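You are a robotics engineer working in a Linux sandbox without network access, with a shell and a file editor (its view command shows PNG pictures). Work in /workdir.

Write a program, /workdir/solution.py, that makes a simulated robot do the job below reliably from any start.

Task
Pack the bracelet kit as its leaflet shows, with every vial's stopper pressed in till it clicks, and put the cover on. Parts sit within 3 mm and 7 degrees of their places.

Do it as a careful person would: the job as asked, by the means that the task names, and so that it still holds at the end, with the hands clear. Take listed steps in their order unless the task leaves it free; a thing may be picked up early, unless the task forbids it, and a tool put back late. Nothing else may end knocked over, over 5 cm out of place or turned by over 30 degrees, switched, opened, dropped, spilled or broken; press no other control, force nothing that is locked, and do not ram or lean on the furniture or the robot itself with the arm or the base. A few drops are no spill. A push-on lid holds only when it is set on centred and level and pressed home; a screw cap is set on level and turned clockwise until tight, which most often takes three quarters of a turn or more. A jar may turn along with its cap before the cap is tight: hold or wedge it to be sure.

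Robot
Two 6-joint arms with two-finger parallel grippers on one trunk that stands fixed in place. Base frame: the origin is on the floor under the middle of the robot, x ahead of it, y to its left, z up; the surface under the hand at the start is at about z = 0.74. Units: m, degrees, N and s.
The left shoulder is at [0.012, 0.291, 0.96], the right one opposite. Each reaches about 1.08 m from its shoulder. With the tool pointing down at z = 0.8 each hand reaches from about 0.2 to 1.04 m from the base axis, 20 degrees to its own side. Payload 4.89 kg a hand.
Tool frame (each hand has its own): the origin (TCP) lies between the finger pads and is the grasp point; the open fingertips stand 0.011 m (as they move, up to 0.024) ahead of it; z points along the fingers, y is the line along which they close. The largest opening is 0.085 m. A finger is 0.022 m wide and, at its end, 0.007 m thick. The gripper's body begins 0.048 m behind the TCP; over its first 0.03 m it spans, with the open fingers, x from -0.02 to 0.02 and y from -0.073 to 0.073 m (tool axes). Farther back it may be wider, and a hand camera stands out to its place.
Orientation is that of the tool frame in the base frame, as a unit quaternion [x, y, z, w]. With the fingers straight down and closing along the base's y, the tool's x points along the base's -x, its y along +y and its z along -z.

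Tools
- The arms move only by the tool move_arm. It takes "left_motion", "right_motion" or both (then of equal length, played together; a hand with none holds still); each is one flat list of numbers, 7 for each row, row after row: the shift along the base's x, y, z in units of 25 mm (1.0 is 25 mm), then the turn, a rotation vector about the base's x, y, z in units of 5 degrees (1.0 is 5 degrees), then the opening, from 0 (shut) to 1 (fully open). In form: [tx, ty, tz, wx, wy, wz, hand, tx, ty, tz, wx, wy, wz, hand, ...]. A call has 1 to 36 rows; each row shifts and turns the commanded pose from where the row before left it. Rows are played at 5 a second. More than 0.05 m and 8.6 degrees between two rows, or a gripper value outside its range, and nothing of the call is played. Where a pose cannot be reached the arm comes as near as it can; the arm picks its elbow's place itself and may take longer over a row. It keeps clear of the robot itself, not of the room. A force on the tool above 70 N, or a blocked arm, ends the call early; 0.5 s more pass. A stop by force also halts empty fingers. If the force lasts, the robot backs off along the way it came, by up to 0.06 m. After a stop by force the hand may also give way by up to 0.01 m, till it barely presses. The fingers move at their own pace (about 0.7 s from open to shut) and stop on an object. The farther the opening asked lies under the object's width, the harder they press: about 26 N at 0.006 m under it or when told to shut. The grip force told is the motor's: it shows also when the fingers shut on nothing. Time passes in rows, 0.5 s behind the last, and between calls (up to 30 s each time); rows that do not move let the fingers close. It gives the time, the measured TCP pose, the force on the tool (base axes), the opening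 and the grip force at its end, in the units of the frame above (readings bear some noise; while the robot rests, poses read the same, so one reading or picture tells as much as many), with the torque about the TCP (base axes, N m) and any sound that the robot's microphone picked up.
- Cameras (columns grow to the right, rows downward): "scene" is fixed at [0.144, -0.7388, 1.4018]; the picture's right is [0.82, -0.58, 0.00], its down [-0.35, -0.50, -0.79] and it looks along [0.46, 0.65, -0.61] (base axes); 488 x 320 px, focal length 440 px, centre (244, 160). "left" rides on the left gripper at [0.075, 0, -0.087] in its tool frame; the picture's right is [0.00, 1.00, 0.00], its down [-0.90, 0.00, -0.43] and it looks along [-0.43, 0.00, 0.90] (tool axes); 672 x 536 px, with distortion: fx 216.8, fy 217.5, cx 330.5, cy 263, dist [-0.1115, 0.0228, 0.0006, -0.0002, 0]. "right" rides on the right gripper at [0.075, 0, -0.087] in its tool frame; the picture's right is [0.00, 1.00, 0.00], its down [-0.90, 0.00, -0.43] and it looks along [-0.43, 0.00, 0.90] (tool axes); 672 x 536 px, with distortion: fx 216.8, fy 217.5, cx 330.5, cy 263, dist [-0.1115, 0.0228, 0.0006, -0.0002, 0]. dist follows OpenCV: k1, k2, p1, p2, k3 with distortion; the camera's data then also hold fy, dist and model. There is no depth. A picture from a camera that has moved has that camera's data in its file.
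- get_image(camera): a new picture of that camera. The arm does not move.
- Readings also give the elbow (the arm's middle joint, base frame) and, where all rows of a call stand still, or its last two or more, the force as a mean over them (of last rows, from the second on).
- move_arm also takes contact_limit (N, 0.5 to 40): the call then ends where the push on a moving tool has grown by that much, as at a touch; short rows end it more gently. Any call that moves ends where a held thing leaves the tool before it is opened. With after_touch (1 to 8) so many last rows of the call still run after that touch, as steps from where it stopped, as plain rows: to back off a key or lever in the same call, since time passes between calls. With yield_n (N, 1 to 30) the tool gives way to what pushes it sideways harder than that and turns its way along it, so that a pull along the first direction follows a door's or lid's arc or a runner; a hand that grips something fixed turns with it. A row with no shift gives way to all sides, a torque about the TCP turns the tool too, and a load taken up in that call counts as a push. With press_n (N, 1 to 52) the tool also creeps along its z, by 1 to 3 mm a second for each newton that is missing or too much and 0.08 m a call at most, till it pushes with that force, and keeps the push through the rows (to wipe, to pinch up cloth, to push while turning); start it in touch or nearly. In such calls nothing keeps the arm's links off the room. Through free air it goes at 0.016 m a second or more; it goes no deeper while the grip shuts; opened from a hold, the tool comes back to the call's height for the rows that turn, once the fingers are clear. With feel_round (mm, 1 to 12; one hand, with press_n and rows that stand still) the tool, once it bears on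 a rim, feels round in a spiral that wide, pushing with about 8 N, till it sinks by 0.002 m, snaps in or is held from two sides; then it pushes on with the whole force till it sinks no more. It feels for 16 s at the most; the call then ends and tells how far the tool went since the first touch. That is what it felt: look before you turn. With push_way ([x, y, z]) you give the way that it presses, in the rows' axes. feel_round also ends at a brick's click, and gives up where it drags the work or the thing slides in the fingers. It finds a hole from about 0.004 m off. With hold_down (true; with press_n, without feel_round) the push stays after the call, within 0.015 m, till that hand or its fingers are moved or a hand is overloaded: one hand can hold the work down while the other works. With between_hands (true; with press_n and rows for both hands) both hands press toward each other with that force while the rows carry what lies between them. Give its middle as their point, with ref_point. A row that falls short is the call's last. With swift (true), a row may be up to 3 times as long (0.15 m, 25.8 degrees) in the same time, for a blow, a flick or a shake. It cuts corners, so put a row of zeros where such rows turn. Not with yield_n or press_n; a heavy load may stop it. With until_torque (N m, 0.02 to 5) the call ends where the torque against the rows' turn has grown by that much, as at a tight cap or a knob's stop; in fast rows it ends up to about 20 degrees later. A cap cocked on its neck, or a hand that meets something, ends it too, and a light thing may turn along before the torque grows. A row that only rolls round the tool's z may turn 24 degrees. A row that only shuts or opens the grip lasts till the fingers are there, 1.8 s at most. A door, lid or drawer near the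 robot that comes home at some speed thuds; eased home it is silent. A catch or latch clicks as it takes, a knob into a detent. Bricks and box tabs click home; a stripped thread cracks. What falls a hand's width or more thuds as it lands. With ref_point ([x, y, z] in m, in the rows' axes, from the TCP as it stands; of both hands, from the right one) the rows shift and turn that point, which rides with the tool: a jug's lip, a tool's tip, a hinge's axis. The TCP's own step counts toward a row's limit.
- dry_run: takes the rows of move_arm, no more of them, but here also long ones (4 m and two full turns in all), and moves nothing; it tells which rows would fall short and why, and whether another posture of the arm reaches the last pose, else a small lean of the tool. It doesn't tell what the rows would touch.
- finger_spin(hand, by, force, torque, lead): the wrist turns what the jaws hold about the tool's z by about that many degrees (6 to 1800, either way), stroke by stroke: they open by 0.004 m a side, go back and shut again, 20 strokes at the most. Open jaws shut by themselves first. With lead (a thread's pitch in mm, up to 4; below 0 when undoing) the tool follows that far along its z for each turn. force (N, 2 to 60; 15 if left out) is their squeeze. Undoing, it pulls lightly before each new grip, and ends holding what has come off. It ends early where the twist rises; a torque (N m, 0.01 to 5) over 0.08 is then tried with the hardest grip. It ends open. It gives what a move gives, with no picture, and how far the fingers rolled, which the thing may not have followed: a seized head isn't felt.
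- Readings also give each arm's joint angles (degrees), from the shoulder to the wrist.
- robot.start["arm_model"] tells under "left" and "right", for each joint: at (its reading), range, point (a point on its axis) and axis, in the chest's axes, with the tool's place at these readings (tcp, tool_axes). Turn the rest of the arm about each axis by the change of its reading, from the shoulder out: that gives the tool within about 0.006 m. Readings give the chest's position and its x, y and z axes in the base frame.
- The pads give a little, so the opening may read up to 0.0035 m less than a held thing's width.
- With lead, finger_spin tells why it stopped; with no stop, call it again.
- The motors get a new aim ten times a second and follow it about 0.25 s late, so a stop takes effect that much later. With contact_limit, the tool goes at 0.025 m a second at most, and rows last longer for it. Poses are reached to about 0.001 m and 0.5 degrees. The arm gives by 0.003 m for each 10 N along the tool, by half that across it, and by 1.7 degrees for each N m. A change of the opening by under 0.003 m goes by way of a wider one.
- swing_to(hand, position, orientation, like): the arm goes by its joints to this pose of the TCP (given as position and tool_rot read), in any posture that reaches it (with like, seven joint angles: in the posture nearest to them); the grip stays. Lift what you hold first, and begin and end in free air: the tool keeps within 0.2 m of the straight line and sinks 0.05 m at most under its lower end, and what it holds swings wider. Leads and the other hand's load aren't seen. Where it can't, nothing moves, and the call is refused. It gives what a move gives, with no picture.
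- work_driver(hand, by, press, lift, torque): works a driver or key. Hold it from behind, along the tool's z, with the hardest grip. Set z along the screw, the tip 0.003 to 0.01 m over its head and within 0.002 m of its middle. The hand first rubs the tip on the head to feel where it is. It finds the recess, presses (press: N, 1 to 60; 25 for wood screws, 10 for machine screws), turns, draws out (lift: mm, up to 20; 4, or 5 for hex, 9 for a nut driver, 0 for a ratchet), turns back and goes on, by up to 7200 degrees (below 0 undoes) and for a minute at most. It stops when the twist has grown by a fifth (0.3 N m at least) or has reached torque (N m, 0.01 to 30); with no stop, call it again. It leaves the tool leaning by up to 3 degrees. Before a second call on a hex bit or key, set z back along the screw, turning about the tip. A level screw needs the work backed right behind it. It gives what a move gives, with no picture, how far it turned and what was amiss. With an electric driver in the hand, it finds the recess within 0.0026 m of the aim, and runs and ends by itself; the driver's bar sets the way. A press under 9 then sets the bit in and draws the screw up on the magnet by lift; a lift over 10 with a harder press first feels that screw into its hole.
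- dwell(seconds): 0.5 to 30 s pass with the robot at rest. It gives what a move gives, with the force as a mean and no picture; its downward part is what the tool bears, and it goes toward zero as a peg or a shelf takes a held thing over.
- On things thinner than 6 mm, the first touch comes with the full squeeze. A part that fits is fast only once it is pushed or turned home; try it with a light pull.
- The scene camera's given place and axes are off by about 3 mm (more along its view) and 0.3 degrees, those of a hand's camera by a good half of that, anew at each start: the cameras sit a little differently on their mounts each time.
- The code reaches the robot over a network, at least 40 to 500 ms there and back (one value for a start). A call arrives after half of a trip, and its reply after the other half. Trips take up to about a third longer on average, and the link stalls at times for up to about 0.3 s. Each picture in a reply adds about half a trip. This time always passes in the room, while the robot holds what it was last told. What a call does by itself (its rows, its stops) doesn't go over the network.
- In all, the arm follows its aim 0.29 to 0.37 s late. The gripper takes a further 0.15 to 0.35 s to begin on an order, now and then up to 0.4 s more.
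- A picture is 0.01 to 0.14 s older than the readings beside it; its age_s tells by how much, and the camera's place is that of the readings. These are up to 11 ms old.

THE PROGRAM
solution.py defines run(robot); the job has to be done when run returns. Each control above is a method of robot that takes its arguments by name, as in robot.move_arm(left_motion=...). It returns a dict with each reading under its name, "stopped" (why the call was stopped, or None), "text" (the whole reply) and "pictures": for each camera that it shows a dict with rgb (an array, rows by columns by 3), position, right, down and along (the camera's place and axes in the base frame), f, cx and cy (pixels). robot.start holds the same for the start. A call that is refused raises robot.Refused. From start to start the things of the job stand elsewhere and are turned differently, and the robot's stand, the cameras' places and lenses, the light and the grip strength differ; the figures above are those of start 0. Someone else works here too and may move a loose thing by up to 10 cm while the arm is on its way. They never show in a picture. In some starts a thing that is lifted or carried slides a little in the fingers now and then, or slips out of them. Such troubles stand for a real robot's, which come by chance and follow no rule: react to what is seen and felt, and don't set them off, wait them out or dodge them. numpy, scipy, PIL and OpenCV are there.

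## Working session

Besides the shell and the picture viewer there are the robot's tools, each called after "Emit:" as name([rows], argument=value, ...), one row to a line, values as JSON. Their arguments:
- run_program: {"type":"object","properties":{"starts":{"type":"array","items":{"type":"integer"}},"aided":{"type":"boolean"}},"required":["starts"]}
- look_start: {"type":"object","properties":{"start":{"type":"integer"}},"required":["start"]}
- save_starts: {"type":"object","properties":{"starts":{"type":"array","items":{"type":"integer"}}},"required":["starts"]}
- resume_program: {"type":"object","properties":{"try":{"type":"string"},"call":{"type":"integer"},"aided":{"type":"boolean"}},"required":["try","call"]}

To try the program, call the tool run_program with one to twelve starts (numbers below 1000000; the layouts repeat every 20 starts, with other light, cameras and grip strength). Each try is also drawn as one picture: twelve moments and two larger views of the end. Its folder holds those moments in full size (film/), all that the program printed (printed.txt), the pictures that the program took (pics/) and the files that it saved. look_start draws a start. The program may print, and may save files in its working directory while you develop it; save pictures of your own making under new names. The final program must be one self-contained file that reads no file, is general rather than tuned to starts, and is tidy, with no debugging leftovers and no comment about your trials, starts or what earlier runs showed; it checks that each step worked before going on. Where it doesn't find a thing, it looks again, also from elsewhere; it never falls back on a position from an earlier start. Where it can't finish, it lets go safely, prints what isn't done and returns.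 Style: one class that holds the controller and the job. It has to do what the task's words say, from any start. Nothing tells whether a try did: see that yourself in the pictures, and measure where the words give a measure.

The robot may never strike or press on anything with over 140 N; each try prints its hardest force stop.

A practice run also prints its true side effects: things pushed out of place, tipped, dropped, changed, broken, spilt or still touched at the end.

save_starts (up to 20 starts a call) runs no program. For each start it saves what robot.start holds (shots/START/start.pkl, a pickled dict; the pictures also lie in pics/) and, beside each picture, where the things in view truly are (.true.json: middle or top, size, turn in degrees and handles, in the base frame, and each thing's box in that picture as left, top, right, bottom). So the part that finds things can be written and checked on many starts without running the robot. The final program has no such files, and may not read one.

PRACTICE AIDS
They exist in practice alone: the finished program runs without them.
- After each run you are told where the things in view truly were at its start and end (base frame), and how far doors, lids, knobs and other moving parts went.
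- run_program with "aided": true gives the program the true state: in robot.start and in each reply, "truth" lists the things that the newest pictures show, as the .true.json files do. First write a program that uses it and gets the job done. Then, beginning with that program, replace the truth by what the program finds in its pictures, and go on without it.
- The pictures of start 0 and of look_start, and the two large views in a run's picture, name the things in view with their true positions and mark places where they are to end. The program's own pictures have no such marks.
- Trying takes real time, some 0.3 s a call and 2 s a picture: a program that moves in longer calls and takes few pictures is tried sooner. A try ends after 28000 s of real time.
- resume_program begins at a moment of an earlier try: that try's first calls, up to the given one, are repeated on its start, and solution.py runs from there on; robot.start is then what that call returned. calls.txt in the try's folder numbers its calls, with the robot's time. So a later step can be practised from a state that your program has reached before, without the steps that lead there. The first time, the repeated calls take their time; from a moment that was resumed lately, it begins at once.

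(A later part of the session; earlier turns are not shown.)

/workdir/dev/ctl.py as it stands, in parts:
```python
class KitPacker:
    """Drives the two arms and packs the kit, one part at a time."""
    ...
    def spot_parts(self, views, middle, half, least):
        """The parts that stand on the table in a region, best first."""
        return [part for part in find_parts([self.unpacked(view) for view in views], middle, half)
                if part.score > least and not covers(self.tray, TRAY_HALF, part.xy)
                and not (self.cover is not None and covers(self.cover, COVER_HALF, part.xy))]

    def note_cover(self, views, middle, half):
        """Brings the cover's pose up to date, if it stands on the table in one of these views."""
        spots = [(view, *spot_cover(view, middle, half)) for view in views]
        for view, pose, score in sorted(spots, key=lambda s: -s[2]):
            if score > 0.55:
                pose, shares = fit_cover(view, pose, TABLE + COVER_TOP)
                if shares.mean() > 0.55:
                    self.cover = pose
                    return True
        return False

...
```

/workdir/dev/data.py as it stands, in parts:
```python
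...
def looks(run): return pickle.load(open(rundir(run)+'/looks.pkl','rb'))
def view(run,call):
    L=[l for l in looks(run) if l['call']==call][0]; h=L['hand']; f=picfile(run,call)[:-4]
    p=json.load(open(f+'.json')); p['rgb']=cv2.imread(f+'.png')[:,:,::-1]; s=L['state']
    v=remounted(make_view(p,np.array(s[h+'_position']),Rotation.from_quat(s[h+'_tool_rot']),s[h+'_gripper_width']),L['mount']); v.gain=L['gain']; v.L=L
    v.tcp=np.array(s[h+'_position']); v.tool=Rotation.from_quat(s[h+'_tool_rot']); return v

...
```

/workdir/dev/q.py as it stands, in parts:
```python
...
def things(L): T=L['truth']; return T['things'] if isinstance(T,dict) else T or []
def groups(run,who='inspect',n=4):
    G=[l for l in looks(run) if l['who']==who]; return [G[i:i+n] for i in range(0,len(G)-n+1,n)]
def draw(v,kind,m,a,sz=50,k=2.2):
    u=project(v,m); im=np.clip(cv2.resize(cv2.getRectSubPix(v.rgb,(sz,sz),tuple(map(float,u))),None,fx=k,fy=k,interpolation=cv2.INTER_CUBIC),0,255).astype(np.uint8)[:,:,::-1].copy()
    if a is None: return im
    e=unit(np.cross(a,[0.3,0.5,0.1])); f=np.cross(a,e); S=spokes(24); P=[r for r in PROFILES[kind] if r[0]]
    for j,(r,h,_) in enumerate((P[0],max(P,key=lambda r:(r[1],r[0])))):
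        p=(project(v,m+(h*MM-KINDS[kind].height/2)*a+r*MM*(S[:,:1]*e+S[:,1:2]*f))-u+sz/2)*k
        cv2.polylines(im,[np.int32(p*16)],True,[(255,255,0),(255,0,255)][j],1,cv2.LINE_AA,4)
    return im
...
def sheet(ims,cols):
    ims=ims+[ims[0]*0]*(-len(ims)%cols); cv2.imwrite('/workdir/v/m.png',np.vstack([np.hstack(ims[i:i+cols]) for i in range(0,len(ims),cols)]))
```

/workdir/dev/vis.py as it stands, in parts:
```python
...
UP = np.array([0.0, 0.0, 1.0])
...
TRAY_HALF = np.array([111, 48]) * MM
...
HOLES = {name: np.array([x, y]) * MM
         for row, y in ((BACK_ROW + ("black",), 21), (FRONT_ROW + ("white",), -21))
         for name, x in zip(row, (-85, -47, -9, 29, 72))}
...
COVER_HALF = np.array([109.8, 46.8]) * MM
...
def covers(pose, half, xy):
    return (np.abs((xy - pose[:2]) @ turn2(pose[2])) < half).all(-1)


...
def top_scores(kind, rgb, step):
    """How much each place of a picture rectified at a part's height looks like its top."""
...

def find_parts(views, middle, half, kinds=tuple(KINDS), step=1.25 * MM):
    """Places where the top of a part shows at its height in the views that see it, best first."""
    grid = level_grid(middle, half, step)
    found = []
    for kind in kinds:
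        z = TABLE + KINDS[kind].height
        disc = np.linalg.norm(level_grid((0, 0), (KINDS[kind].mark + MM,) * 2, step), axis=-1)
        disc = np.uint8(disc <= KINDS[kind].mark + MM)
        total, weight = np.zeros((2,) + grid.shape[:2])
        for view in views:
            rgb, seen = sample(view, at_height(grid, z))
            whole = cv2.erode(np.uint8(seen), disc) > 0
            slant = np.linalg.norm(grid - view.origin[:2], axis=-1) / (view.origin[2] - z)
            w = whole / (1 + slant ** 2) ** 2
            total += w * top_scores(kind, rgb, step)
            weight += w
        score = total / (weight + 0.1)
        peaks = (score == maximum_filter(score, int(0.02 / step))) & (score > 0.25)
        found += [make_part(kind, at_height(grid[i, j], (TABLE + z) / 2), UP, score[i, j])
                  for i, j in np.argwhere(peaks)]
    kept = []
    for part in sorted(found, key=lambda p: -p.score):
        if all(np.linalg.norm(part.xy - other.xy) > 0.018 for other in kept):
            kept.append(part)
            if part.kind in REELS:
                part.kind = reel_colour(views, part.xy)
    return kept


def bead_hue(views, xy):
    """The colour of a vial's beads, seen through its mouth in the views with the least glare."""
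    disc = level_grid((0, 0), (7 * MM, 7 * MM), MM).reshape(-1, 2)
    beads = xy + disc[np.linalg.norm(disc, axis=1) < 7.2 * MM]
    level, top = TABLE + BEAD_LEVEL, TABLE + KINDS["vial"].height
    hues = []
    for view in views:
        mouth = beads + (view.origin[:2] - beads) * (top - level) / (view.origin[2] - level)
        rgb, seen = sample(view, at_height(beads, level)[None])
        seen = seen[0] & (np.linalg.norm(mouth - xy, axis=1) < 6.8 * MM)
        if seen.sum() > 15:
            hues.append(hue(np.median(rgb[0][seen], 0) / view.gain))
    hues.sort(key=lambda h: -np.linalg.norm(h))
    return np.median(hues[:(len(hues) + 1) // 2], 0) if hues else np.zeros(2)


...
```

```bash
cd /workdir && for r in runs/01[2-9]_*; do [ -f $r/log.txt ] || continue; awk -v R=$r '/> place_cover/{p=1} p&&/left \[|right \[/{last=$0} p&&/TRUE kit/{t=$0} p&&/fit_cover/{gsub(/ +/," "); print R, $0, "|", t} p&&/contact_limit/{print "      -> ", $4,$5,$6,$7,$8,$9,$10,$11} /< place_cover/{p=0}' $r/log.txt; done | sed 's/runs\///; s/fit_cover//; s/ \+/ /g' | cut -c1-170 | head -90
```

```text
013_start9 ([ 633.2 143.3 1558.8],0.8949) -> ([ 633.6 144.4 1554.4],[ 425. 1000. 950. 75.]) | TRUE kit cover [ 0.1 -0.3 49.9] tilt 0
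 -> [532.7 143.1 852.3] err [-0.2 -0.1 16.8] rot
013_start9 ([ 633.1 143. 1564.8],0.8953) -> ([ 633.3 144. 1563. ],[ 475. 1000. 975. 75.]) | TRUE kit cover [-0. -0. 50.3] tilt 0
 -> [533.8 144.8 837.1] err [0.7 1.4 1.6] rot
013_start9 ([ 533.3 144.4 -1578.4],0.8080) -> ([ 534.5 144.9 -1578.6],[1000. 1000. 1000. 1000.]) | TRUE kit cover [-0. -0. 50.3] tilt 0
014_start12 ([ 684.9 -59.1 1428.6],0.8934) -> ([ 684.8 -58.2 1425.8],[1000. 1000. 950. 125.]) | TRUE kit cover [-1.2 0.3 48.3] tilt 0
 -> [587.2 -45.7 835.8] err [ 0.5 -0.5 1.4]
014_start12 ([ 586.7 -44.3 -1715. ],0.8080) -> ([ 587.4 -44.9 -1716. ],[1000. 1000. 1000. 1000.]) | TRUE kit cover [-1.2 0.3 48.3] tilt 0
014_start13 ([ 678.1 140.7 1548.8],0.8954) -> ([ 668.7 133.2 1630.9],[275. 400. 200. 75.]) | 
 -> [677.9 140.1 849.9] err [-0.2 -0.4 15.7] rot
014_start13 ([ 677.9 140. 1548.8],0.8958) -> ([ 668.2 132.9 1626.1],[275. 400. 300. 50.]) | 
 -> [588.2 148.8 834.4] err [0.3 0.1 0.2] rot
014_start13 ([ 577.8 142.3 -1592.6],0.8080) -> ([ 580.8 135.2 -1591.7],[ 0. 225. 900. 375.]) | 
014_start14 ([ 732.9 -168.9 1442.7],0.8940) -> ([ 731.9 -167.8 1441.2],[975. 900. 975. 25.]) | TRUE kit cover [ 0.6 -0.1 48.3] tilt 0
 -> [ 634.3 -157. 835.2] err [-0.3 -0.8 1.4]
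014_start14 ([ 633.6 -155.2 -1702. ],0.8080) -> ([ 633.5 -155.7 -1701.1],[1000. 1000. 1000. 1000.]) | TRUE kit cover [ 0.6 -0.1 48.3] tilt 0
014_start15 ([ 745. 76.9 1504.8],0.8949) -> ([ 744.7 76.3 1500.9],[975. 25. 900. 75.]) | TRUE kit cover [ 1.2 0.1 48.8] tilt 0
 -> [645.4 85.3 836. ] err [ 0.2 -0.3
014_start15 ([ 645. 85.1 -1643.5],0.8080) -> ([ 645.6 85.7 -1642. ],[1000. 900. 1000. 1000.]) | TRUE kit cover [ 1.2 0.1 48.8] tilt 0
014_start16 ([ 782.9 84.7 1560.8],0.8950) -> ([ 782.9 84.3 1562.3],[1000. 900. 975. 100.]) | TRUE kit cover [-0.1 0.5 47.9] tilt 0
 -> [684.2 86.3 834.7] err [0.7 0.1 1.3] rot
014_start16 ([ 683.4 85.9 -1581.9],0.8080) -> ([ 684.5 86.1 -1581. ],[1000. 1000. 975. 1000.]) | TRUE kit cover [-0.1 0.5 47.9] tilt 0
014_start17 ([ 634.8 59.5 1159.9],0.8962) -> ([ 634.5 60.1 1162.8],[975. 950. 950. 125.]) | TRUE kit cover [ 0.1 0.6 50.1] tilt 0
 -> [543.9 99.4 836.9] err [-0.1 -0.6 1.5] rot
014_start17 ([ 543.7 100.5 -1988.8],0.8080) -> ([ 544. 100. -1989.2],[1000. 1000. 975. 1000.]) | TRUE kit cover [ 0.1 0.6 50.1] tilt 0
014_start18 ([ 624.9 -12.2 1560.8],0.8929) -> ([ 623.1 -12.4 1562.6],[1000. 600. 975. 50.]) | TRUE kit cover [ 1.1 0.2 47.9] tilt 0
 -> [524.9 -11. 850.4] err [-1.3 0.2 16.9] rot
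014_start18 ([ 622.4 -12. 1560.8],0.8956) -> ([ 620.5 -13. 1562.4],[1000. 275. 925. 25.]) | TRUE kit cover [ 1.4 -0. 48.6] tilt 1
 -> [526.9 -10.7 835. ] err [ 0.5 -0.2
014_start18 ([ 524.5 -11.5 -1584. ],0.8080) -> ([ 525.5 -11.1 -1583.8],[1000. 1000. 1000. 1000.]) | TRUE kit cover [ 1.4 -0. 48.6] tilt 1
014_start19 ([ 696.7 102.1 1652.8],0.8951) -> ([ 695.7 102.7 1652.5],[1000. 1000. 950. 125.]) | TRUE kit cover [ 0.8 -0.3 49.6] tilt 0
 -> [599.6 92.6 836.8] err [1.1 0. 1.8] rot
014_start19 ([ 597.5 93.3 -1488.7],0.8080) -> ([ 599. 93.1 -1489.8],[1000. 1000. 1000. 1000.]) | TRUE kit cover [ 0.8 -0.3 49.6] tilt 0
014_start2 ([ 730.1 39.8 1520.8],0.8954) -> ([ 729.9 39.5 1525.1],[ 900. 1000. 950. 100.]) | TRUE kit cover [-1. 0.4 49.3] tilt 0
 -> [629.6 44.4 835.7] err [-0.4 -0.4 1.3] rot
014_start2 ([ 629.8 44.6 -1619.9],0.8080) -> ([ 630.1 44.5 -1622. ],[1000. 1000. 1000. 1000.]) | TRUE kit cover [-1. 0.4 49.3] tilt 0
014_start3 ([ 640.6 -16. 1572.8],0.8965) -> ([ 639.6 -16.9 1577.2],[ 950. 1000. 925. 50.]) | TRUE kit cover [ 0.4 -0.2 49.6] tilt 0
 -> [539.8 -16.2 836.3] err [-0.4 -0.5 1.7] rot
014_start3 ([ 539.2 -16.6 -1567.4],0.8080) -> ([ 538.8 -17.2 -1565.9],[1000. 1000. 1000. 1000.]) | TRUE kit cover [ 0.4 -0.2 49.6] tilt 0
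017_start4 ([ 677.5 80.7 1548.8],0.8956) -> ([ 676.9 79.7 1557.3],[1000. 25. 950. 100.]) | TRUE kit cover [-0.6 -0.7 49.7] tilt 0
 -> [577.3 83.2 852.5] err [0.1 0.1 0. ]
017_start4 ([ 661.7 81.8 1548.8],0.8950) -> ([ 661.2 81.6 1556.2],[1000. 1000. 950. 150.]) | TRUE kit cover [-0.2 0.2 49.1] tilt 0
 -> [577.8 82.2 836.9] err [ 0.9 -0.1 0.
017_start4 ([ 576.4 82.1 -1590. ],0.8080) -> ([ 577.4 81.8 -1593.8],[1000. 1000. 975. 1000.]) | TRUE kit cover [-0.2 0.2 49.1] tilt 0
017_start9 ([ 646.9 124.8 1414.6],0.8955) -> ([ 646.8 125.1 1415. ],[900. 150. 975. 100.]) | 
 -> [548.4 138.8 852.3] err [ 0.6 -0. 0.
017_start9 ([ 631.8 125.4 1414.6],0.8965) -> ([ 631.8 126.4 1414.3],[500. 750. 975. 0.]) | 
 -> [547. 138.2 853.2] err [-0.4 -0. 0. ]
017_start9 ([ 616.5 127.7 1414.6],0.8964) -> ([ 616.2 128.1 1413.6],[975. 125. 975. 100.]) | 
 -> [548.3 139. 837.5] err [-0.4 0.4 1.9] rot
017_start9 ([ 548.5 139. -1724.5],0.8080) -> ([ 548.5 138.9 -1722.6],[1000. 1000. 1000. 1000.]) | 
019_start11 ([ 625.6 -34.1 1596.8],0.8945) -> ([ 625.8 -34.8 1601.7],[ 650. 1000. 950. 0.]) | TRUE kit cover [ 0.4 0.3 49.9] tilt 0
 -> [526.6 -36. 836.4] err [ 0.9 -0.4 0.
019_start11 ([ 525.9 -36.3 -1545.8],0.8080) -> ([ 526.4 -36.6 -1551. ],[1000. 1000. 975. 1000.]) | TRUE kit cover [ 0.4 0.3 49.9] tilt 0
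019_start13 ([ 678.8 139.4 1544.8],0.8948) -> ([ 678.2 139.2 1550.3],[ 900. 1000. 975. 125.]) | TRUE kit cover [ 0.6 -0.1 49. ] tilt 0
 -> [579.1 141.9 836.1] err [ 0.2 -0.3 0.
019_start13 ([ 578.3 141.9 -1596.6],0.8080) -> ([ 578.7 142. -1604.1],[1000. 1000. 1000. 1000.]) | TRUE kit cover [ 0.6 -0.1 49. ] tilt 0
019_start15 ([ 744.4 83.1 1536.8],0.8963) -> ([ 743.3 84. 1533.4],[ 0. 975. 925. 75.]) | TRUE kit cover [ 1.5 -0.1 50.3] tilt 0
 -> [644.7 85.4 838.3] err [ 0.1 -0.6 0.
019_start15 ([ 643.5 87. -1609.2],0.8080) -> ([ 644.2 86. -1608.2],[1000. 1000. 1000. 1000.]) | TRUE kit cover [ 1.5 -0.1 50.3] tilt 0
019_start8 ([ 598.2 -75. 1289.8],0.8951) -> ([ 597.5 -76.3 1298. ],[875. 150. 925. 150.]) | TRUE kit cover [-0.9 0.3 48.8] tilt 0
 -> [502.9 -43.5 855.3] err [0.2 0.8 0. ]
019_start8 ([ 583.4 -69.1 1287.9],0.8966) -> ([ 583.5 -65. 1295. ],[325. 875. 900. 50.]) | TRUE kit cover [-0.5 0.3 53.3] tilt 1
 -> [502.3 -50.6 856.4] err [ 0.3 -0.9 0.
019_start8 ([ 569.4 -65.3 1287.9],0.8937) -> ([ 566.9 -69.4 1295.9],[875. 250. 900. 25.]) | TRUE kit cover [-0.5 0.5 52.4] tilt 0
 -> [504.6 -41. 856.5] err [-0. 0.5 0. ]
019_start8 ([ 553.9 -60.5 1291.8],0.8951) -> ([ 551. -65.6 1297.8],[900. 400. 950. 75.]) | TRUE kit cover [-0.5 -0.5 53.8] tilt 1
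 -> [505.3 -40.2 856.3] err [0.6 0.3 0. ]
 -> [505.1 -40.3 856.3] err [0.4 0.2 0. ]
```

```bash
cd /workdir && cat dev/q.py dev/m.py dev/q5.py && sed -n 1,200p dev/stray.py
```

```text
import sys; sys.path.insert(0,'/workdir/dev')
from data import *
import functools, data
for f in ('stray','grip','ctl'): exec(open(f'/workdir/dev/{f}.py').read())
data.looks=looks=functools.lru_cache(None)(data.looks)
def kc(n):
    w=n.split(); return ('vial',w[0]) if w[-1]=='vial' else ('stopper',None) if w[-1]=='stopper' else ('tin',None) if w[-1]=='tin' else (w[0],None)
def fake(L):
    s=KitPacker.__new__(KitPacker); s.tray,s.cover,s.middle,s.loose,s.packed=L['tray'],L['cover'],L['middle'],list(L['loose']),{k:list(v) for k,v in L['packed'].items()}
    s.arms={h:SimpleNamespace(axis=np.array([.06,y])) for h,y in(('left',.42),('right',-.42))}; return s
def things(L): T=L['truth']; return T['things'] if isinstance(T,dict) else T or []
def groups(run,who='inspect',n=4):
    G=[l for l in looks(run) if l['who']==who]; return [G[i:i+n] for i in range(0,len(G)-n+1,n)]
def draw(v,kind,m,a,sz=50,k=2.2):
    u=project(v,m); im=np.clip(cv2.resize(cv2.getRectSubPix(v.rgb,(sz,sz),tuple(map(float,u))),None,fx=k,fy=k,interpolation=cv2.INTER_CUBIC),0,255).astype(np.uint8)[:,:,::-1].copy()
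    if a is None: return im
    e=unit(np.cross(a,[0.3,0.5,0.1])); f=np.cross(a,e); S=spokes(24); P=[r for r in PROFILES[kind] if r[0]]
    for j,(r,h,_) in enumerate((P[0],max(P,key=lambda r:(r[1],r[0])))):
        p=(project(v,m+(h*MM-KINDS[kind].height/2)*a+r*MM*(S[:,:1]*e+S[:,1:2]*f))-u+sz/2)*k
        cv2.polylines(im,[np.int32(p*16)],True,[(255,255,0),(255,0,255)][j],1,cv2.LINE_AA,4)
    return im
def tilt(p): return np.degrees(np.arccos(np.clip(p.axis[2],-1,1)))
def sheet(ims,cols):
    ims=ims+[ims[0]*0]*(-len(ims)%cols); cv2.imwrite('/workdir/v/m.png',np.vstack([np.hstack(ims[i:i+cols]) for i in range(0,len(ims),cols)]))
# m.py cols scale crop|- run:call,call ...
from data import *
cols=int(sys.argv[1]); sc=float(sys.argv[2]); crop=None if sys.argv[3]=='-' else [int(a) for a in sys.argv[3].split(',')]
ims=[]
for a in sys.argv[4:]:
    run,cs=a.split(':')
    for c in cs.split(','):
        f=picfile(run,int(c)) if c.isdigit() else f'/workdir/runs/{run}/{c}'
        im=cv2.imread(f)
        if crop: im=im[crop[1]:crop[3],crop[0]:crop[2]]
        im=cv2.resize(im,None,fx=sc,fy=sc,interpolation=cv2.INTER_CUBIC); cv2.putText(im,f"{run[9:]}:{c[:4]}",(3,14),0,0.5,(0,255,255),1); ims.append(im)
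H=max(i.shape[0] for i in ims);W=max(i.shape[1] for i in ims)
out=np.zeros((-(-len(ims)//cols)*H,cols*W,3),np.uint8)
for k,im in enumerate(ims): out[k//cols*H:k//cols*H+im.shape[0],k%cols*W:k%cols*W+im.shape[1]]=im
cv2.imwrite('/workdir/v/m.png',out)
from q import *
def stock(run,call,kind,col=None,show=5):
    G=[g for g in groups(run,'survey',8) if g[-1]['call']>=call][0]; G0=groups(run,'survey',8)[0]; nxt=[l for l in looks(run) if l['call']>G[-1]['call']][0]; S=fake(nxt)
    P0=[l for l in looks(run) if l['call']>G0[-1]['call']][0]['loose']
    V=[view(run,g['call']) for g in G]; V0=[masked(view(run,g['call']),[cylinder(p.xy,KINDS[p.kind].radius+.002,TABLE,TABLE+KINDS[p.kind].height) for p in P0]) for g in G0]; t0=time.time()
    F=find_strays(evidence(V,col),evidence(V0,col),kind,level_grid(S.middle,(0.3,0.52),.004),S.support(kind,V),S.posts())
    print(run,call,col or kind,' '.join('(%.0f %.0f %.0f t%.0f %.2f)'%(*p.xy*1000,p.z*1000,tilt(p),p.score) for p in F[:show]),'%.0fs'%(time.time()-t0)); return V,V0,S
if __name__=='__main__':
    for a in (('017_start4',74,'vial','orange'),('017_start4',159,'vial','green'),('017_start4',591,'stopper'),('017_start9',356,'stopper'),('017_start9',581,'stopper')): stock(*a)


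def paint_maps(view, colour):
    """How well each pixel matches each of PAINTS, with beads of that colour."""
    rgb = view.rgb / view.gain
    hues = hue(rgb) @ (1, 1j)

    def like(name):
        ratio = hues / complex(*BEAD_HUE[name])
        return ramp(np.abs(np.angle(ratio, deg=True)), 22, 11) * ramp(np.abs(ratio), 0.35, 0.6)

    def above_surroundings(channel):
        return tone(channel) - tone(cv2.medianBlur(np.uint8(np.clip(channel, 0, 255)), 71))

    grey = ramp(np.abs(hues), 0.3, 0.18)
    pale = grey * ramp(above_surroundings(rgb.min(-1)), 0.03, 0.25)
    dark = grey * ramp(above_surroundings(rgb.max(-1)), -0.15, -0.5)
    metal = np.maximum(pale, 0.7 * ramp(np.abs(hues - 0.06j), 0.12, 0.08))
    return np.float32([like(colour or "red"), pale, dark, metal, like("red")])


def edge_map(view):
    """The direction across the edge at each pixel as a doubled angle, near 1 long on an edge's crest."""
    gy, gx = np.gradient(cv2.GaussianBlur(np.sqrt(view.rgb), (0, 0), 0.5), axis=(0, 1))
    doubled = ((gx + 1j * gy) ** 2).mean(-1)
    doubled /= maximum_filter(np.abs(doubled), 3) + 0.25 ** 2
    return cv2.GaussianBlur(np.float32(np.dstack([doubled.real, doubled.imag])), (0, 0), 0.5)


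def evidence(views, colour):
    return [(view, paint_maps(view, colour), edge_map(view)) for view in views]


def profile(kind):
    """The corners of a kind's profile: radius, and height over the part's middle."""
    return np.array([(0, 0)] + [row[:2] for row in PROFILES[kind]]) * MM - (0, KINDS[kind].height / 2)


def depth_below(kind, axes):
    """How far a part with its axis that way reaches below its middle."""
    radius, height = profile(kind).T
    upward = axes[..., 2:]
    return (radius * np.sqrt(np.maximum(1 - upward ** 2, 0)) - height * upward).max(-1)


def shape_points(kind):
    """Points on a part whose axis is z, for a camera that lies toward x.

    Rows of the skin hold place, normal, area and paint; rows of the edges hold place,
    direction, length and the two normals that meet there."""
    def spun(point, out):
        return point[0] * np.asarray(out) + point[1] * UP

    skin, edges, corner = [], [], profile(kind)
    steps = np.diff(corner, axis=0)
    normals, lengths = unit(steps[:, ::-1] * (1, -1)), np.linalg.norm(steps, axis=1)
    for i, (_, _, paint) in enumerate(PROFILES[kind]):
        count = int(lengths[i] / (7 * MM)) + 1
        for point in corner[i] + steps[i] * (np.arange(count)[:, None] + 0.5) / count:
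            skin += [(*spun(point, out), *spun(normals[i], out), point[0] * lengths[i] / count,
                      PAINTS.index(paint)) for out in spokes(9) if out[0] > 0 or normals[i, 1]]
            edges += [(*spun(point, (0, side, 0)), *UP, lengths[i] / count, 1, side, 0, -1, side, 0)
                      for side in (-1, 1) if normals[i, 0]]
        if i and normals[i - 1] @ steps[i] <= 0 and lengths[i - 1] + lengths[i] > 5 * MM:
            edges += [(*spun(corner[i], out), *np.cross(UP, out), corner[i, 0] * np.pi / 7,
                       *spun(normals[i - 1], out), *spun(normals[i], out)) for out in spokes(14)]
    return np.array(skin), np.array(edges)


def hides(kind, places, ray):
    """Whether a part lies before each of the places on it, as seen along each ray (part's axes)."""
    radius, height = profile(kind)[1:-1].T[..., None, None]
    run = (height - places[:, 2]) / (ray[:, 2:] + 1e-9)
    off = np.hypot(places[:, 0] + run * ray[:, :1], places[:, 1])
    return ((run > MM) & (off < radius - 0.5 * MM)).any(0)


def in_outline(kind, places, ray):
    """Whether each ray's places show within the outline of the part (part's axes)."""
    corner, inside = profile(kind), False
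    lengthwise = places[..., 2] * ray[:, :1] - places[..., 0] * ray[:, 2:]
    for (radius, foot), (same, top) in zip(corner, corner[1:]):
        if radius == same:
            bulge = np.sqrt(np.maximum(radius ** 2 - places[..., 1] ** 2, 0)) * np.abs(ray[:, 2:])
            inside |= ((np.abs(places[..., 1]) < radius) & (foot * ray[:, :1] - bulge < lengthwise)
                       & (lengthwise < top * ray[:, :1] + bulge))
    return inside


def pose_scores(looks, kind, middles, axes):
    """How well a part at each of these poses fits the paints and the edges in the pictures."""
    skin, edges = shape_points(kind)
    body = PAINTS.index(PROFILES[kind][1][2])
    total, weight = np.zeros((2, len(middles)))
    for view, paints, slopes in looks:
        toward = unit(view.origin - middles)
        side = unit(toward - (toward * axes).sum(-1, keepdims=True) * axes)
        frames = np.stack([side, np.cross(axes, side), axes], 1)
        ray = (frames @ toward[..., None])[..., 0]

        def pixels(places):
            return np.float32(project(view, middles[:, None] + places @ frames))

        def at(image, uv):
            return cv2.remap(image, uv, None, cv2.INTER_LINEAR)

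        def mean(values, weights):
            return (values * weights).sum(1) / (weights.sum(1) + 1e-15)

        uv = pixels(skin[:, :3])
        area = np.maximum(ray @ skin[:, 3:6].T, 0) ** 2 * skin[:, 6] * ~hides(kind, skin[:, :3], ray)
        free, lit = at(view.free, uv), (1 + frames[..., 2] @ skin[:, 3:6].T) ** 2
        painted = mean(sum(at(paints[int(i)], uv) * (skin[:, 7] == i) for i in set(skin[:, 7])), area * free * lit)
        uv = pixels(edges[:, :3])
        along = (pixels(edges[:, :3] + MM * edges[:, 3:6]) - uv) @ (1, 1j)
        aligned = -(at(slopes, uv) @ (1, 1j) * np.exp(-2j * np.angle(along))).real
        first, second = ray @ edges[:, 7:10].T, ray @ edges[:, 10:13].T
        length = (np.abs(along) * edges[:, 6] * at(view.free, uv) * ~hides(kind, edges[:, :3], ray)
                  * ((first > 0) | (second > 0)))
        halo = edges[:, :3] + 2.5 * MM * unit(np.abs(second)[..., None] * edges[:, 7:10]
                                              + np.abs(first)[..., None] * edges[:, 10:13])
        outer = (first * second < 0) & ~in_outline(kind, halo, ray)
        outlined = np.maximum(mean(aligned, length * np.where(outer, 1, 0.35)), 0)
        spilling = mean(at(paints[body], pixels(halo)), length * outer)
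        w = ramp(mean(free, area), 0.5, 1) * toward[:, 2] ** 2
        total, weight = total + w * painted ** 2 * outlined * (1 - 0.7 * spilling), weight + w
    return total / (weight + 0.2)


def past_posts(view, middle, posts):
    """The view without the posts that stand between the camera and a place."""
    return masked(view, [cylinder(post[:2], post[2], middle[2] - 0.015, post[3])
                         for post in within(posts, middle[:2], 0.06)
                         if post[3] > middle[2] + 8 * MM and np.linalg.norm(post[:2] - middle[:2]) > post[2]
                         and (view.origin[:2] - post[:2]) @ (middle[:2] - post[:2]) < 0])


def fit_part(looks, kind, middle, support, posts):
    """The resting pose near a place that fits best, be it upright, lying or upside down."""
    looks = [(past_posts(view, middle, posts), *maps) for view, *maps in looks]
    return max((search_pose(looks, kind, middle, support, upward) for upward in (1, 0, -1)[:3 - (kind in REELS)]),
               key=lambda part: part.score)


def search_pose(looks, kind, middle, support, upward):
    """A narrowing random search, beginning with axes that point up (1), level (0) or down (-1)."""
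    rng, count = np.random.default_rng(0), 150 if upward else 900
    middles = middle + rng.normal(0, 5 * MM, (count, 3))
    axes = unit(rng.normal(size=(count, 3)) + 2 * upward * UP)
    for step in range(9):
        settled = (rng.random(len(axes)) < 0.5)[:, None]
        axes = unit(axes * np.where(settled, UP if upward else 1 - UP, 1))
        if kind == "stopper" and not upward:
            axes = unit(axes + 0.4 * settled * UP)
        low, high = support(middles[:, :2]) + depth_below(kind, axes)
        middles[:, 2] = np.clip(middles[:, 2], low, high)
        scores = (pose_scores(looks, kind, middles, axes) * (1 + 0.04 * settled[:, 0])
                  * (low <= high) * (np.round(0.65 * axes[:, 2]) == upward))
        best = np.argsort(-scores)[:max(count // 30 >> step // 2, 3)]
        part = make_part(kind, middles[best[0]], axes[best[0]], scores[best[0]])
        parents = np.resize(best, count // 4 + 30)
        size = 0.7 ** step * (np.arange(len(parents)) >= len(best))[:, None]
        middles = middles[parents] + rng.normal(0, 3.5 * MM, (len(parents), 3)) * size
        axes = unit(axes[parents] + rng.normal(0, 0.25, (len(parents), 3)) * size)
    return part


def blob_scores(looks, kind, points):
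    """How much of a patch of the part's paint and size shows at each of a 2-D array of points."""
    body = PAINTS.index(PROFILES[kind][1][2])
    total, weight = np.zeros((2,) + points.shape[:2])
    for view, paints, _ in looks:
        size = view.focal[0] * KINDS[kind].radius / (view.origin[2] - TABLE)
        image = paints[body:body + 1 + (kind == "tin")].max(0)
        blobs = cv2.GaussianBlur(image, (0, 0), 0.5 * size) - 0.7 * cv2.GaussianBlur(image, (0, 0), 2 * size)
        match, seen = sample(SimpleNamespace(**{**vars(view), "rgb": blobs}), points)
        w = seen * unit(view.origin - points)[..., 2] ** 2
        total, weight = total + w * match, weight + w
    return total / (weight + 0.2)


def find_strays(looks, earlier, kind, grid, support, posts):
    """Places on a grid where a part in any pose shows that the earlier looks lack, best first."""
    low, high = support(grid)
    levels = np.linspace(low + 9 * MM, high + 20 * MM, 6, axis=-1)
    places = np.concatenate([np.repeat(grid[:, :, None], 6, 2), levels[..., None]], -1)
    now, before = (blob_scores(l, kind, places.reshape(len(grid), -1, 3)) for l in (looks, earlier))
    score = (now - np.maximum(before, 0)).reshape(levels.shape) * (low <= high)[..., None]
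    peaks = (score == maximum_filter(score, (7, 7, 11))) & (score > 0.04)
    found = []
    for place in places[peaks][np.argsort(-score[peaks])[:16]]:
        near = np.argsort([np.linalg.norm(look[0].origin - place) for look in looks])[:5]
        part = fit_part([looks[i] for i in near], kind, place, support, posts)
        part.score -= pose_scores(earlier, kind, at_height(part.xy, part.z)[None], part.axis[None])[0]
        found.append(part)
    return sorted(found, key=lambda part: -part.score)
```

```bash
cd /workdir && cat dev/grip.py; grep -n -B14 "FAIL #656" runs/019_start8/log.txt | cut -c1-220; grep -n -B12 "FAIL #660" runs/019_start15/log.txt | cut -c1-220
```

```text
def pose_at(xy, z, yaw, pitch=0.0):
    """A pose of the TCP: its place, its heading, and how far the fingers lean toward that."""
    return np.array([xy[0], xy[1], z, yaw, pitch])


def raised(pose, z):
    """The pose straight over this one, at z or higher."""
    return pose_at(pose, max(pose[2], z), *pose[3:])


def heading(yaw):
    return np.array([np.cos(yaw), np.sin(yaw)])


def bearing(way):
    return np.arctan2(way[1], way[0])


def wrapped(angle):
    return (angle + np.pi) % (2 * np.pi) - np.pi


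def orientation(pose):
    return Rotation.from_euler("yz", [np.pi - pose[4], pose[3]])


def pose_of(position, tool):
    _, across, along = tool.as_matrix().T
    yaw = np.arctan2(-across[0], across[1])
    return np.r_[position, yaw, np.arctan2(along[:2] @ heading(yaw), -along[2])]


def side_view(pitch):
    """Takes tool axes to the way along the heading, and the height."""
    c, s = np.cos(pitch), np.sin(pitch)
    return np.array([(-c, -s), (0, 0), (s, -c)])


def block_posts(pose, half, top):
    """A block as upright posts (x, y, radius, top)."""
    x, y = (np.linspace(3.5 * MM - h, h - 3.5 * MM, int(h / (2.5 * MM))) for h in half)
    xy = to_base(pose, np.stack(np.meshgrid(x, y), -1).reshape(-1, 2))
    return np.c_[xy, np.full((len(xy), 2), (4 * MM, top))]


def part_post(part):
    kind = KINDS[part.kind]
    return (*part.xy, kind.radius + 0.35 * kind.height * np.linalg.norm(part.axis[:2]),
            part.z + depth_below(part.kind, -part.axis))


def within(posts, xy, distance):
    return posts[np.linalg.norm(posts[:, :2] - xy, axis=1) < distance]


def clearance(pose, opening, posts):
    """The least level gap between the hand at this pose and the posts that reach up to it."""
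    along, across = ((posts[:, :2] - pose[:2]) @ turn2(pose[3])).T
    tops, gap = posts[:, 3] + 2 * MM - pose[2], 1.0
    for low, high in (*hand_boxes(opening), CAMERA_BOX, *WRIST_BOXES):
        outline = np.array([low, (low[0], 0, high[2]), high, (high[0], 0, low[2])]) @ side_view(pose[4])
        lowest = outline[:, 1].argmin()
        tall = tops > outline[lowest, 1]
        if tall.any():
            back, front = np.sort([np.interp(tops[tall], *outline[[lowest, i % 4]].T[::-1])
                                   for i in (lowest - 1, lowest + 1)], axis=0)
            outside = np.hypot(along[tall] - np.clip(along[tall], back, front),
                               across[tall] - np.clip(across[tall], low[1], high[1]))
            gap = min(gap, (outside - posts[tall, 2]).min())
    return gap


def tip_depth(width, pitch):
    """How far the lower corner of the fingertips lies under the TCP."""
    return fingertips(width) * np.cos(pitch) + FINGER_HALF * abs(np.sin(pitch))


def make_hold(part, middle, axis, width):
    """How a part sits in a hand: its middle and axis in the tool frame, and the width gripped."""
    return SimpleNamespace(kind=part.kind, colour=part.colour, middle=middle, axis=axis, width=width)


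def ways_down(hold):
    """The ways to set a held part on the table, best first: cost, pitch and the TCP's height.

    Upright is best, then lying (from where it can be stood up), then upside down."""
    upright = np.arctan2(-hold.axis[0], -hold.axis[2])
    ways = [(1, 0.0)] if abs(hold.axis[1]) > 0.7 else [
        (abs(quarters) % (2 if hold.kind in REELS else 4), upright + quarters * np.pi / 2)
        for quarters in range(-2, 3)]
    found = []
    for turns_left, pitch in ways:
        if PITCH_RANGE[0] <= pitch <= PITCH_RANGE[1]:
            up = side_view(pitch)[:, 1]
            resting = TABLE + depth_below(hold.kind, UP * (hold.axis @ up)) - hold.middle @ up
            fall = max(TABLE + 2 * MM + tip_depth(hold.width, pitch) - resting, 0)
            if fall <= 6 * MM * (turns_left == 1):
                found.append((30 * turns_left + fall / MM, pitch, resting + fall))
    return sorted(found)


def grasps(part):
    """The ways to take a part as it lies, best first: the TCP's pose, the part's span and the hold."""
    kind, options = KINDS[part.kind], []
    for yaw, pitch in product(wrapped(bearing(part.axis) + np.radians(np.arange(0, 360, 15))),
                              np.radians([0, 14, 28, -14, -28])):
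        tool = orientation(pose_at(part.xy, 0, yaw, pitch)).as_matrix()
        lying = part.axis @ tool
        span = kind.height * abs(lying[1]) + 2 * kind.radius * np.hypot(lying[0], lying[2])
        if abs(lying[1]) > 0.8:
            axis, width = np.sign(lying * (0, 1, 0)), kind.height
            touched = UP * np.arange(-0.6 * kind.radius, 0.6 * kind.radius, MM)[:, None]
        else:
            axis, width = unit(lying * (1, 0, 1)), 2 * kind.radius
            touched = axis * np.arange(kind.plug - kind.height / 2, kind.height / 2, MM)[:, None]
        askew = np.arccos(min(axis @ lying, 1))
        for shift, depth in product(np.arange(-15, 16, 2.5) * MM, np.arange(-14, 15, 2) * MM):
            hold = make_hold(part, np.array([shift, 0, fingertips(width) - depth]), axis, width)
            position = at_height(part.xy, part.z) - tool @ hold.middle
            x, _, z = (hold.middle + touched).T
            firm = (ramp(np.abs(x), FINGER_HALF, 7 * MM) * ramp(fingertips(width) - z, 0, 5 * MM)).sum()
            if firm > 1 and position[2] - tip_depth(width, pitch) > TABLE + 1.5 * MM:
                for cost, _, set_down_z in ways_down(hold)[:1]:
                    cost += (abs(pitch) + 0.3 * abs(yaw) + 20 * askew + 80 * abs(shift)
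                             - 50 * (set_down_z - TABLE) - min(firm, 12))
                    options.append((cost, np.r_[position, yaw, pitch], span, hold))
    return [option[1:] for option in sorted(options, key=lambda option: option[0])]
1971-    pic #653 right inspect
1972-E inspect #653 < black 591 -132 754.0 tilt 0/0 s0.50> TRUE black elastic reel [ 592. -133.  755.] tilt 0
1973-  < stand_up True
1974-  > pack (black,black) #653
1975-  > pick (right,< black 591 -132 755.0 tilt 0/0 s0.50>) #653
1976-  > go (right,[ 590.  -172.5  900.  1570.7    0.1]) #653
1977-    #654 t1755 right [ 590.2 -172.3  898.8] err [ 0.2  0.2 -1.2] rot [ 0.08  0.08 -0.15] yaw 90 pitch 0 F [-0.6, 0.3, -1.0] M [0.05, 0.04, -0.03] w 0.0852  
1978-  < go True
1979-  > go (right,[ 613.5 -121.9  900.   436.3    0. ]) #654
1980-    #655 t1759 right [ 613.4 -122.5  900.1] err [-0.1 -0.6  0.1] rot [-0.16  0.2   0.07] yaw 25 pitch 0 F [0.2, -0.5, -0.9] M [-0.04, 0.01, 0.02] w 0.0439  
1981-  < go True
1982-    pic #656 right pick
1983-       fit_top (black,[ 590.9 -132.4],0.7700,(4,2.5000,1.2000)) -> ([ 589.9 -133.6],0.3333)
1984-  < pick False
1985:E FAIL #656 pick (right,< black 591 -132 755.0 tilt 0/0 s0.50>)
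1919-  > pack (black,black) #657
1920-  > pick (right,< black 747 -132 755.0 tilt 0/0 s0.48>) #657
1921-  > go (right,[ 745.1 -172.5  900.  1570.7    0.1]) #657
1922-    #658 t1870 right [ 744.7 -172.8  900.4] err [-0.4 -0.3  0.4] rot [ 0.07  0.08 -0.07] yaw 90 pitch 0 F [0.0, -0.5, -0.3] M [0.01, 0.02, 0.0] w 0.0846  
1923-  < go True
1924-  > go (right,[ 771.6 -132.   900.     0.     0. ]) #658
1925-    #659 t1876 right [ 771.  -132.1  900.2] err [-0.6 -0.1  0.2] rot [-0.11  0.23  0.23] yaw -0 pitch 0 F [0.0, 0.1, 0.1] M [0.03, 0.02, -0.01] w 0.0449  
1926-  < go True
1927-    pic #660 right pick
1928-       fit_cover ([ 776.6   39.  1535.9],0.8040) -> ([ 780.8   53.5 1552.3],[  0. 175. 375. 925.])
1929-       fit_top (black,[ 746.6 -132. ],0.7700,(4,2.5000,1.2000)) -> ([ 745.4 -132.8],0.2500)
1930-  < pick False
1931:E FAIL #660 pick (right,< black 747 -132 755.0 tilt 0/0 s0.48>)
```

```bash
cd /workdir/dev && cat > q7.py <<'E'
from q import *
ims=[]
for run,call,xy,z,kind in (('019_start8',656,(.591,-.132),.755,'black'),('019_start15',660,(.7466,-.132),.755,'black')):
    v=view(run,call); ims.append(draw(v,kind,np.r_[xy,z],None,80,3)); ims.append(draw(v,kind,np.r_[xy,z],UP,80,3))
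for run,xy in (('019_start15',(.466,.172)),('019_start13',(.414,.209))):
    G=groups(run,'survey',8)[0]; V=[view(run,g['call']) for g in G]
    V.sort(key=lambda v: np.linalg.norm(v.origin[:2]-xy))
    for v in V[:4]: ims.append(draw(v,'vial',np.r_[xy,.77],None,40,6))
sheet(ims,4)
E
python3 q7.py
```

```text
(no output)
```

View /workdir/v/m.png

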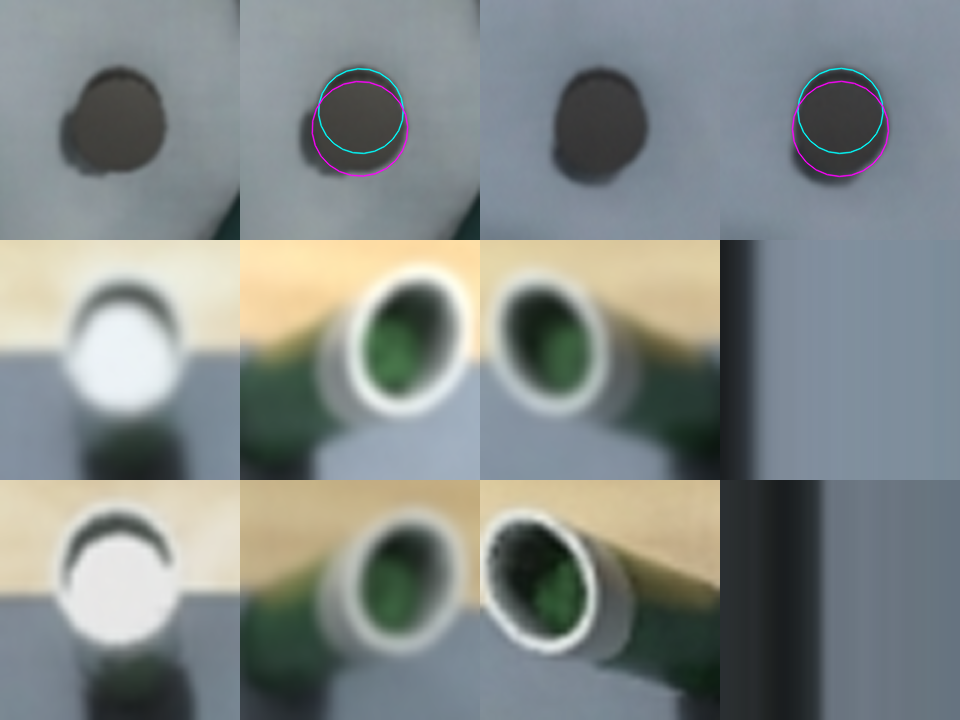

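```bash
cd /workdir/dev && cat > q8.py <<'E'
from q import *
import glob,os
for r in sorted(glob.glob('/workdir/runs/01[3-9]_start*')):
    run=os.path.basename(r)
    try: G=groups(run,'survey',8)[0]
    except Exception as e: print(run,'--',repr(e)[:50]); continue
    nxt=[l for l in looks(run) if l['call']>G[-1]['call']][0]
    try:
        S=KitPacker.__new__(KitPacker); S.tray,S.cover=nxt['tray'],nxt.get('cover'); S.packed={h:[] for h in HOLES}
        V=[view(run,g['call']) for g in G]; P=S.spot_parts(V,S.tray[:2],(0.32,0.46),0.25)
    except Exception as e: print(run,'--',repr(e)[:80]); continue
    T={tuple(t['centre']):t['name'] for g in G for t in things(g) if t['name'].split()[-1] in('vial','stopper','reel','tin')}
    C=np.array(list(T))[:,:2]; true=[p for p in P if np.linalg.norm(C-p.xy,axis=1).min()<.005]; false=[p for p in P if not any(p is q for q in true)]
    print(run,len(true),'low',' '.join('%s%.2f'%(p.kind[0],p.score) for p in true[-3:]),'| false',' '.join('%s%.2f'%(p.kind[0],p.score) for p in false[:4]),flush=True)
E
time python3 q8.py
```

```text
013_start10 14 low v0.66 v0.63 v0.60 | false s0.77 s0.74 s0.74 s0.72
013_start11 14 low v0.65 v0.63 v0.57 | false s0.76 s0.73 s0.73 s0.72
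013_start8 14 low v0.62 v0.61 v0.56 | false s0.74 s0.73 s0.72 s0.71
013_start9 14 low v0.57 s0.55 v0.48 | false s0.73 s0.72 s0.72 s0.72
014_start12 14 low t0.68 s0.67 v0.66 | false s0.78 s0.77 s0.74 s0.74
014_start13 14 low v0.55 v0.44 v0.41 | false s0.73 s0.71 s0.67 s0.66
014_start14 14 low t0.66 b0.65 v0.48 | false s0.74 s0.73 s0.73 s0.73
014_start15 14 low v0.62 v0.54 v0.41 | false s0.73 s0.72 s0.71 s0.67
014_start16 14 low v0.63 v0.60 t0.55 | false s0.75 s0.73 s0.72 s0.67
014_start17 14 low t0.68 s0.59 v0.53 | false s0.75 s0.75 s0.75 s0.75
014_start18 14 low v0.66 t0.63 v0.57 | false s0.77 s0.76 s0.75 s0.75
014_start19 14 low t0.62 v0.58 v0.46 | false s0.72 s0.71 s0.71 s0.70
014_start2 14 low v0.68 v0.65 v0.62 | false s0.75 s0.74 s0.74 s0.73
014_start3 14 low v0.58 v0.56 s0.56 | false s0.74 s0.74 s0.73 s0.71
015_start0 14 low v0.64 v0.63 v0.60 | false s0.77 s0.76 s0.75 s0.74
015_start17 14 low t0.68 s0.58 v0.51 | false s0.76 s0.76 s0.75 s0.75
015_start6 14 low v0.64 t0.58 v0.53 | false s0.76 s0.75 s0.74 s0.73
016_start4 -- IndexError('list index out of range')
017_start4 14 low v0.64 v0.62 t0.61 | false s0.77 s0.77 s0.76 s0.75
017_start9 14 low v0.61 s0.56 v0.48 | false s0.74 s0.73 s0.73 s0.72
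018_start22 14 low s0.59 v0.58 v0.54 | false s0.73 s0.73 s0.70 s0.68
018_start47 14 low v0.68 v0.65 v0.65 | false s0.76 s0.74 s0.71 s0.70
019_start11 14 low v0.68 v0.64 v0.62 | false s0.77 s0.74 s0.74 s0.73
019_start13 14 low v0.59 v0.43 v0.40 | false s0.73 s0.73 s0.67 s0.67
019_start15 14 low v0.61 v0.61 v0.36 | false s0.74 s0.72 s0.71 s0.68
019_start8 14 low v0.67 v0.62 v0.58 | false s0.74 s0.73 s0.72 s0.70
real	1m57.940s
user	1m51.760s
sys	0m8.568s
```

```bash
cd /workdir/dev && cat > q8.py <<'E'
from q import *
import q,glob,os
src=open('/workdir/dev/vis.py').read(); src=src[src.index('def find_parts'):src.index('def bead_hue')]
VAR={'now':src,
 'w1':src.replace('(1 + slant ** 2) ** 2','(1 + slant ** 2)'),
 'self':src.replace("total += w * top_scores(kind, rgb, step)","sc = top_scores(kind, rgb, step)\n            total += w * np.maximum(sc,0)**2").replace("score = total / (weight + 0.1)","score = np.sqrt(total / (weight + 0.1))"),
 'flat':src.replace('(1 + slant ** 2) ** 2','np.maximum(1 + slant ** 2,1.6) ** 2*2.56').replace('weight + 0.1','weight + 0.1')}
F={}
for k,s in VAR.items(): g=dict(vars(q)); exec(s,g); F[k]=g['find_parts']
for run in '013_start9 014_start13 014_start14 014_start15 014_start16 014_start17 014_start19 015_start6 018_start22 019_start13 019_start15'.split():
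    G=groups(run,'survey',8)[0]; nxt=[l for l in looks(run) if l['call']>G[-1]['call']][0]
    V=[view(run,g['call']) for g in G]; out=run
    for k,f in F.items():
        P=[p for p in f(V,nxt['tray'][:2],(0.32,0.46)) if not covers(nxt['tray'],TRAY_HALF,p.xy) and not covers(nxt['cover'],COVER_HALF,p.xy)]
        out+=' | %s %s / %s'%(k,' '.join('%s%.2f'%(p.kind[0],p.score) for p in P[17:19]),' '.join('%s%.2f'%(p.kind[0],p.score) for p in P[19:20]))
    print(out,flush=True)
E
time python3 q8.py
```

```text
Traceback (most recent call last):
  File "/workdir/dev/q8.py", line 14, in <module>
    P=[p for p in f(V,nxt['tray'][:2],(0.32,0.46)) if not covers(nxt['tray'],TRAY_HALF,p.xy) and not covers(nxt['cover'],COVER_HALF,p.xy)]
                                                                                                            ~~~^^^^^^^^^
KeyError: 'cover'

real	0m5.005s
user	0m4.879s
sys	0m0.408s
```

```bash
cd /workdir/dev && sed -i "s/ and not covers(nxt\['cover'\],COVER_HALF,p.xy)/ and not covers(cov,COVER_HALF,p.xy)/; s/; out=run$/; out=run[9:]; cov=max((spot_cover(v,nxt['tray'][:2],(.3,.4)) for v in (V[3],V[7])),key=lambda s:s[1])[0]/" q8.py && time python3 q8.py
```

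```text
9 | now s0.55 v0.48 / s0.30 | w1 v0.51 s0.47 / w0.30 | self v0.60 v0.53 / s0.32 | flat v0.53 s0.49 / w0.31
13 | now v0.44 v0.41 / w0.32 | w1 v0.48 v0.46 / w0.32 | self v0.49 v0.47 / s0.45 | flat v0.48 v0.48 / w0.33
14 | now b0.65 v0.48 / w0.36 | w1 b0.65 v0.46 / w0.35 | self b0.66 v0.52 / w0.38 | flat b0.65 v0.48 / w0.37
15 | now v0.54 v0.41 / w0.34 | w1 v0.51 v0.43 / w0.34 | self v0.63 v0.44 / w0.35 | flat v0.50 v0.45 / w0.34
16 | now v0.60 t0.55 / w0.31 | w1 v0.56 t0.47 / w0.30 | self t0.63 v0.63 / w0.35 | flat v0.57 t0.50 / w0.32
17 | now s0.59 v0.53 / b0.35 | w1 s0.52 v0.51 / b0.36 | self s0.65 v0.57 / s0.41 | flat s0.56 v0.54 / b0.39
19 | now v0.58 v0.46 / s0.34 | w1 t0.56 v0.45 / s0.34 | self v0.60 v0.48 / w0.37 | flat t0.59 v0.45 / w0.36
6 | now t0.58 v0.53 / w0.30 | w1 v0.60 v0.57 / s0.29 | self t0.62 v0.59 / w0.33 | flat v0.62 v0.61 / w0.31
22 | now v0.58 v0.54 / w0.33 | w1 v0.55 v0.53 / w0.32 | self s0.60 v0.56 / w0.35 | flat v0.56 v0.51 / w0.33
13 | now v0.43 v0.40 / s0.31 | w1 v0.47 v0.44 / s0.31 | self v0.48 v0.45 / s0.45 | flat v0.49 v0.46 / s0.33
15 | now v0.61 v0.36 / w0.34 | w1 v0.56 v0.38 / w0.35 | self v0.65 v0.40 / w0.36 | flat v0.56 v0.40 / w0.35
real	3m16.045s
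user	3m5.942s
sys	0m14.207s
```

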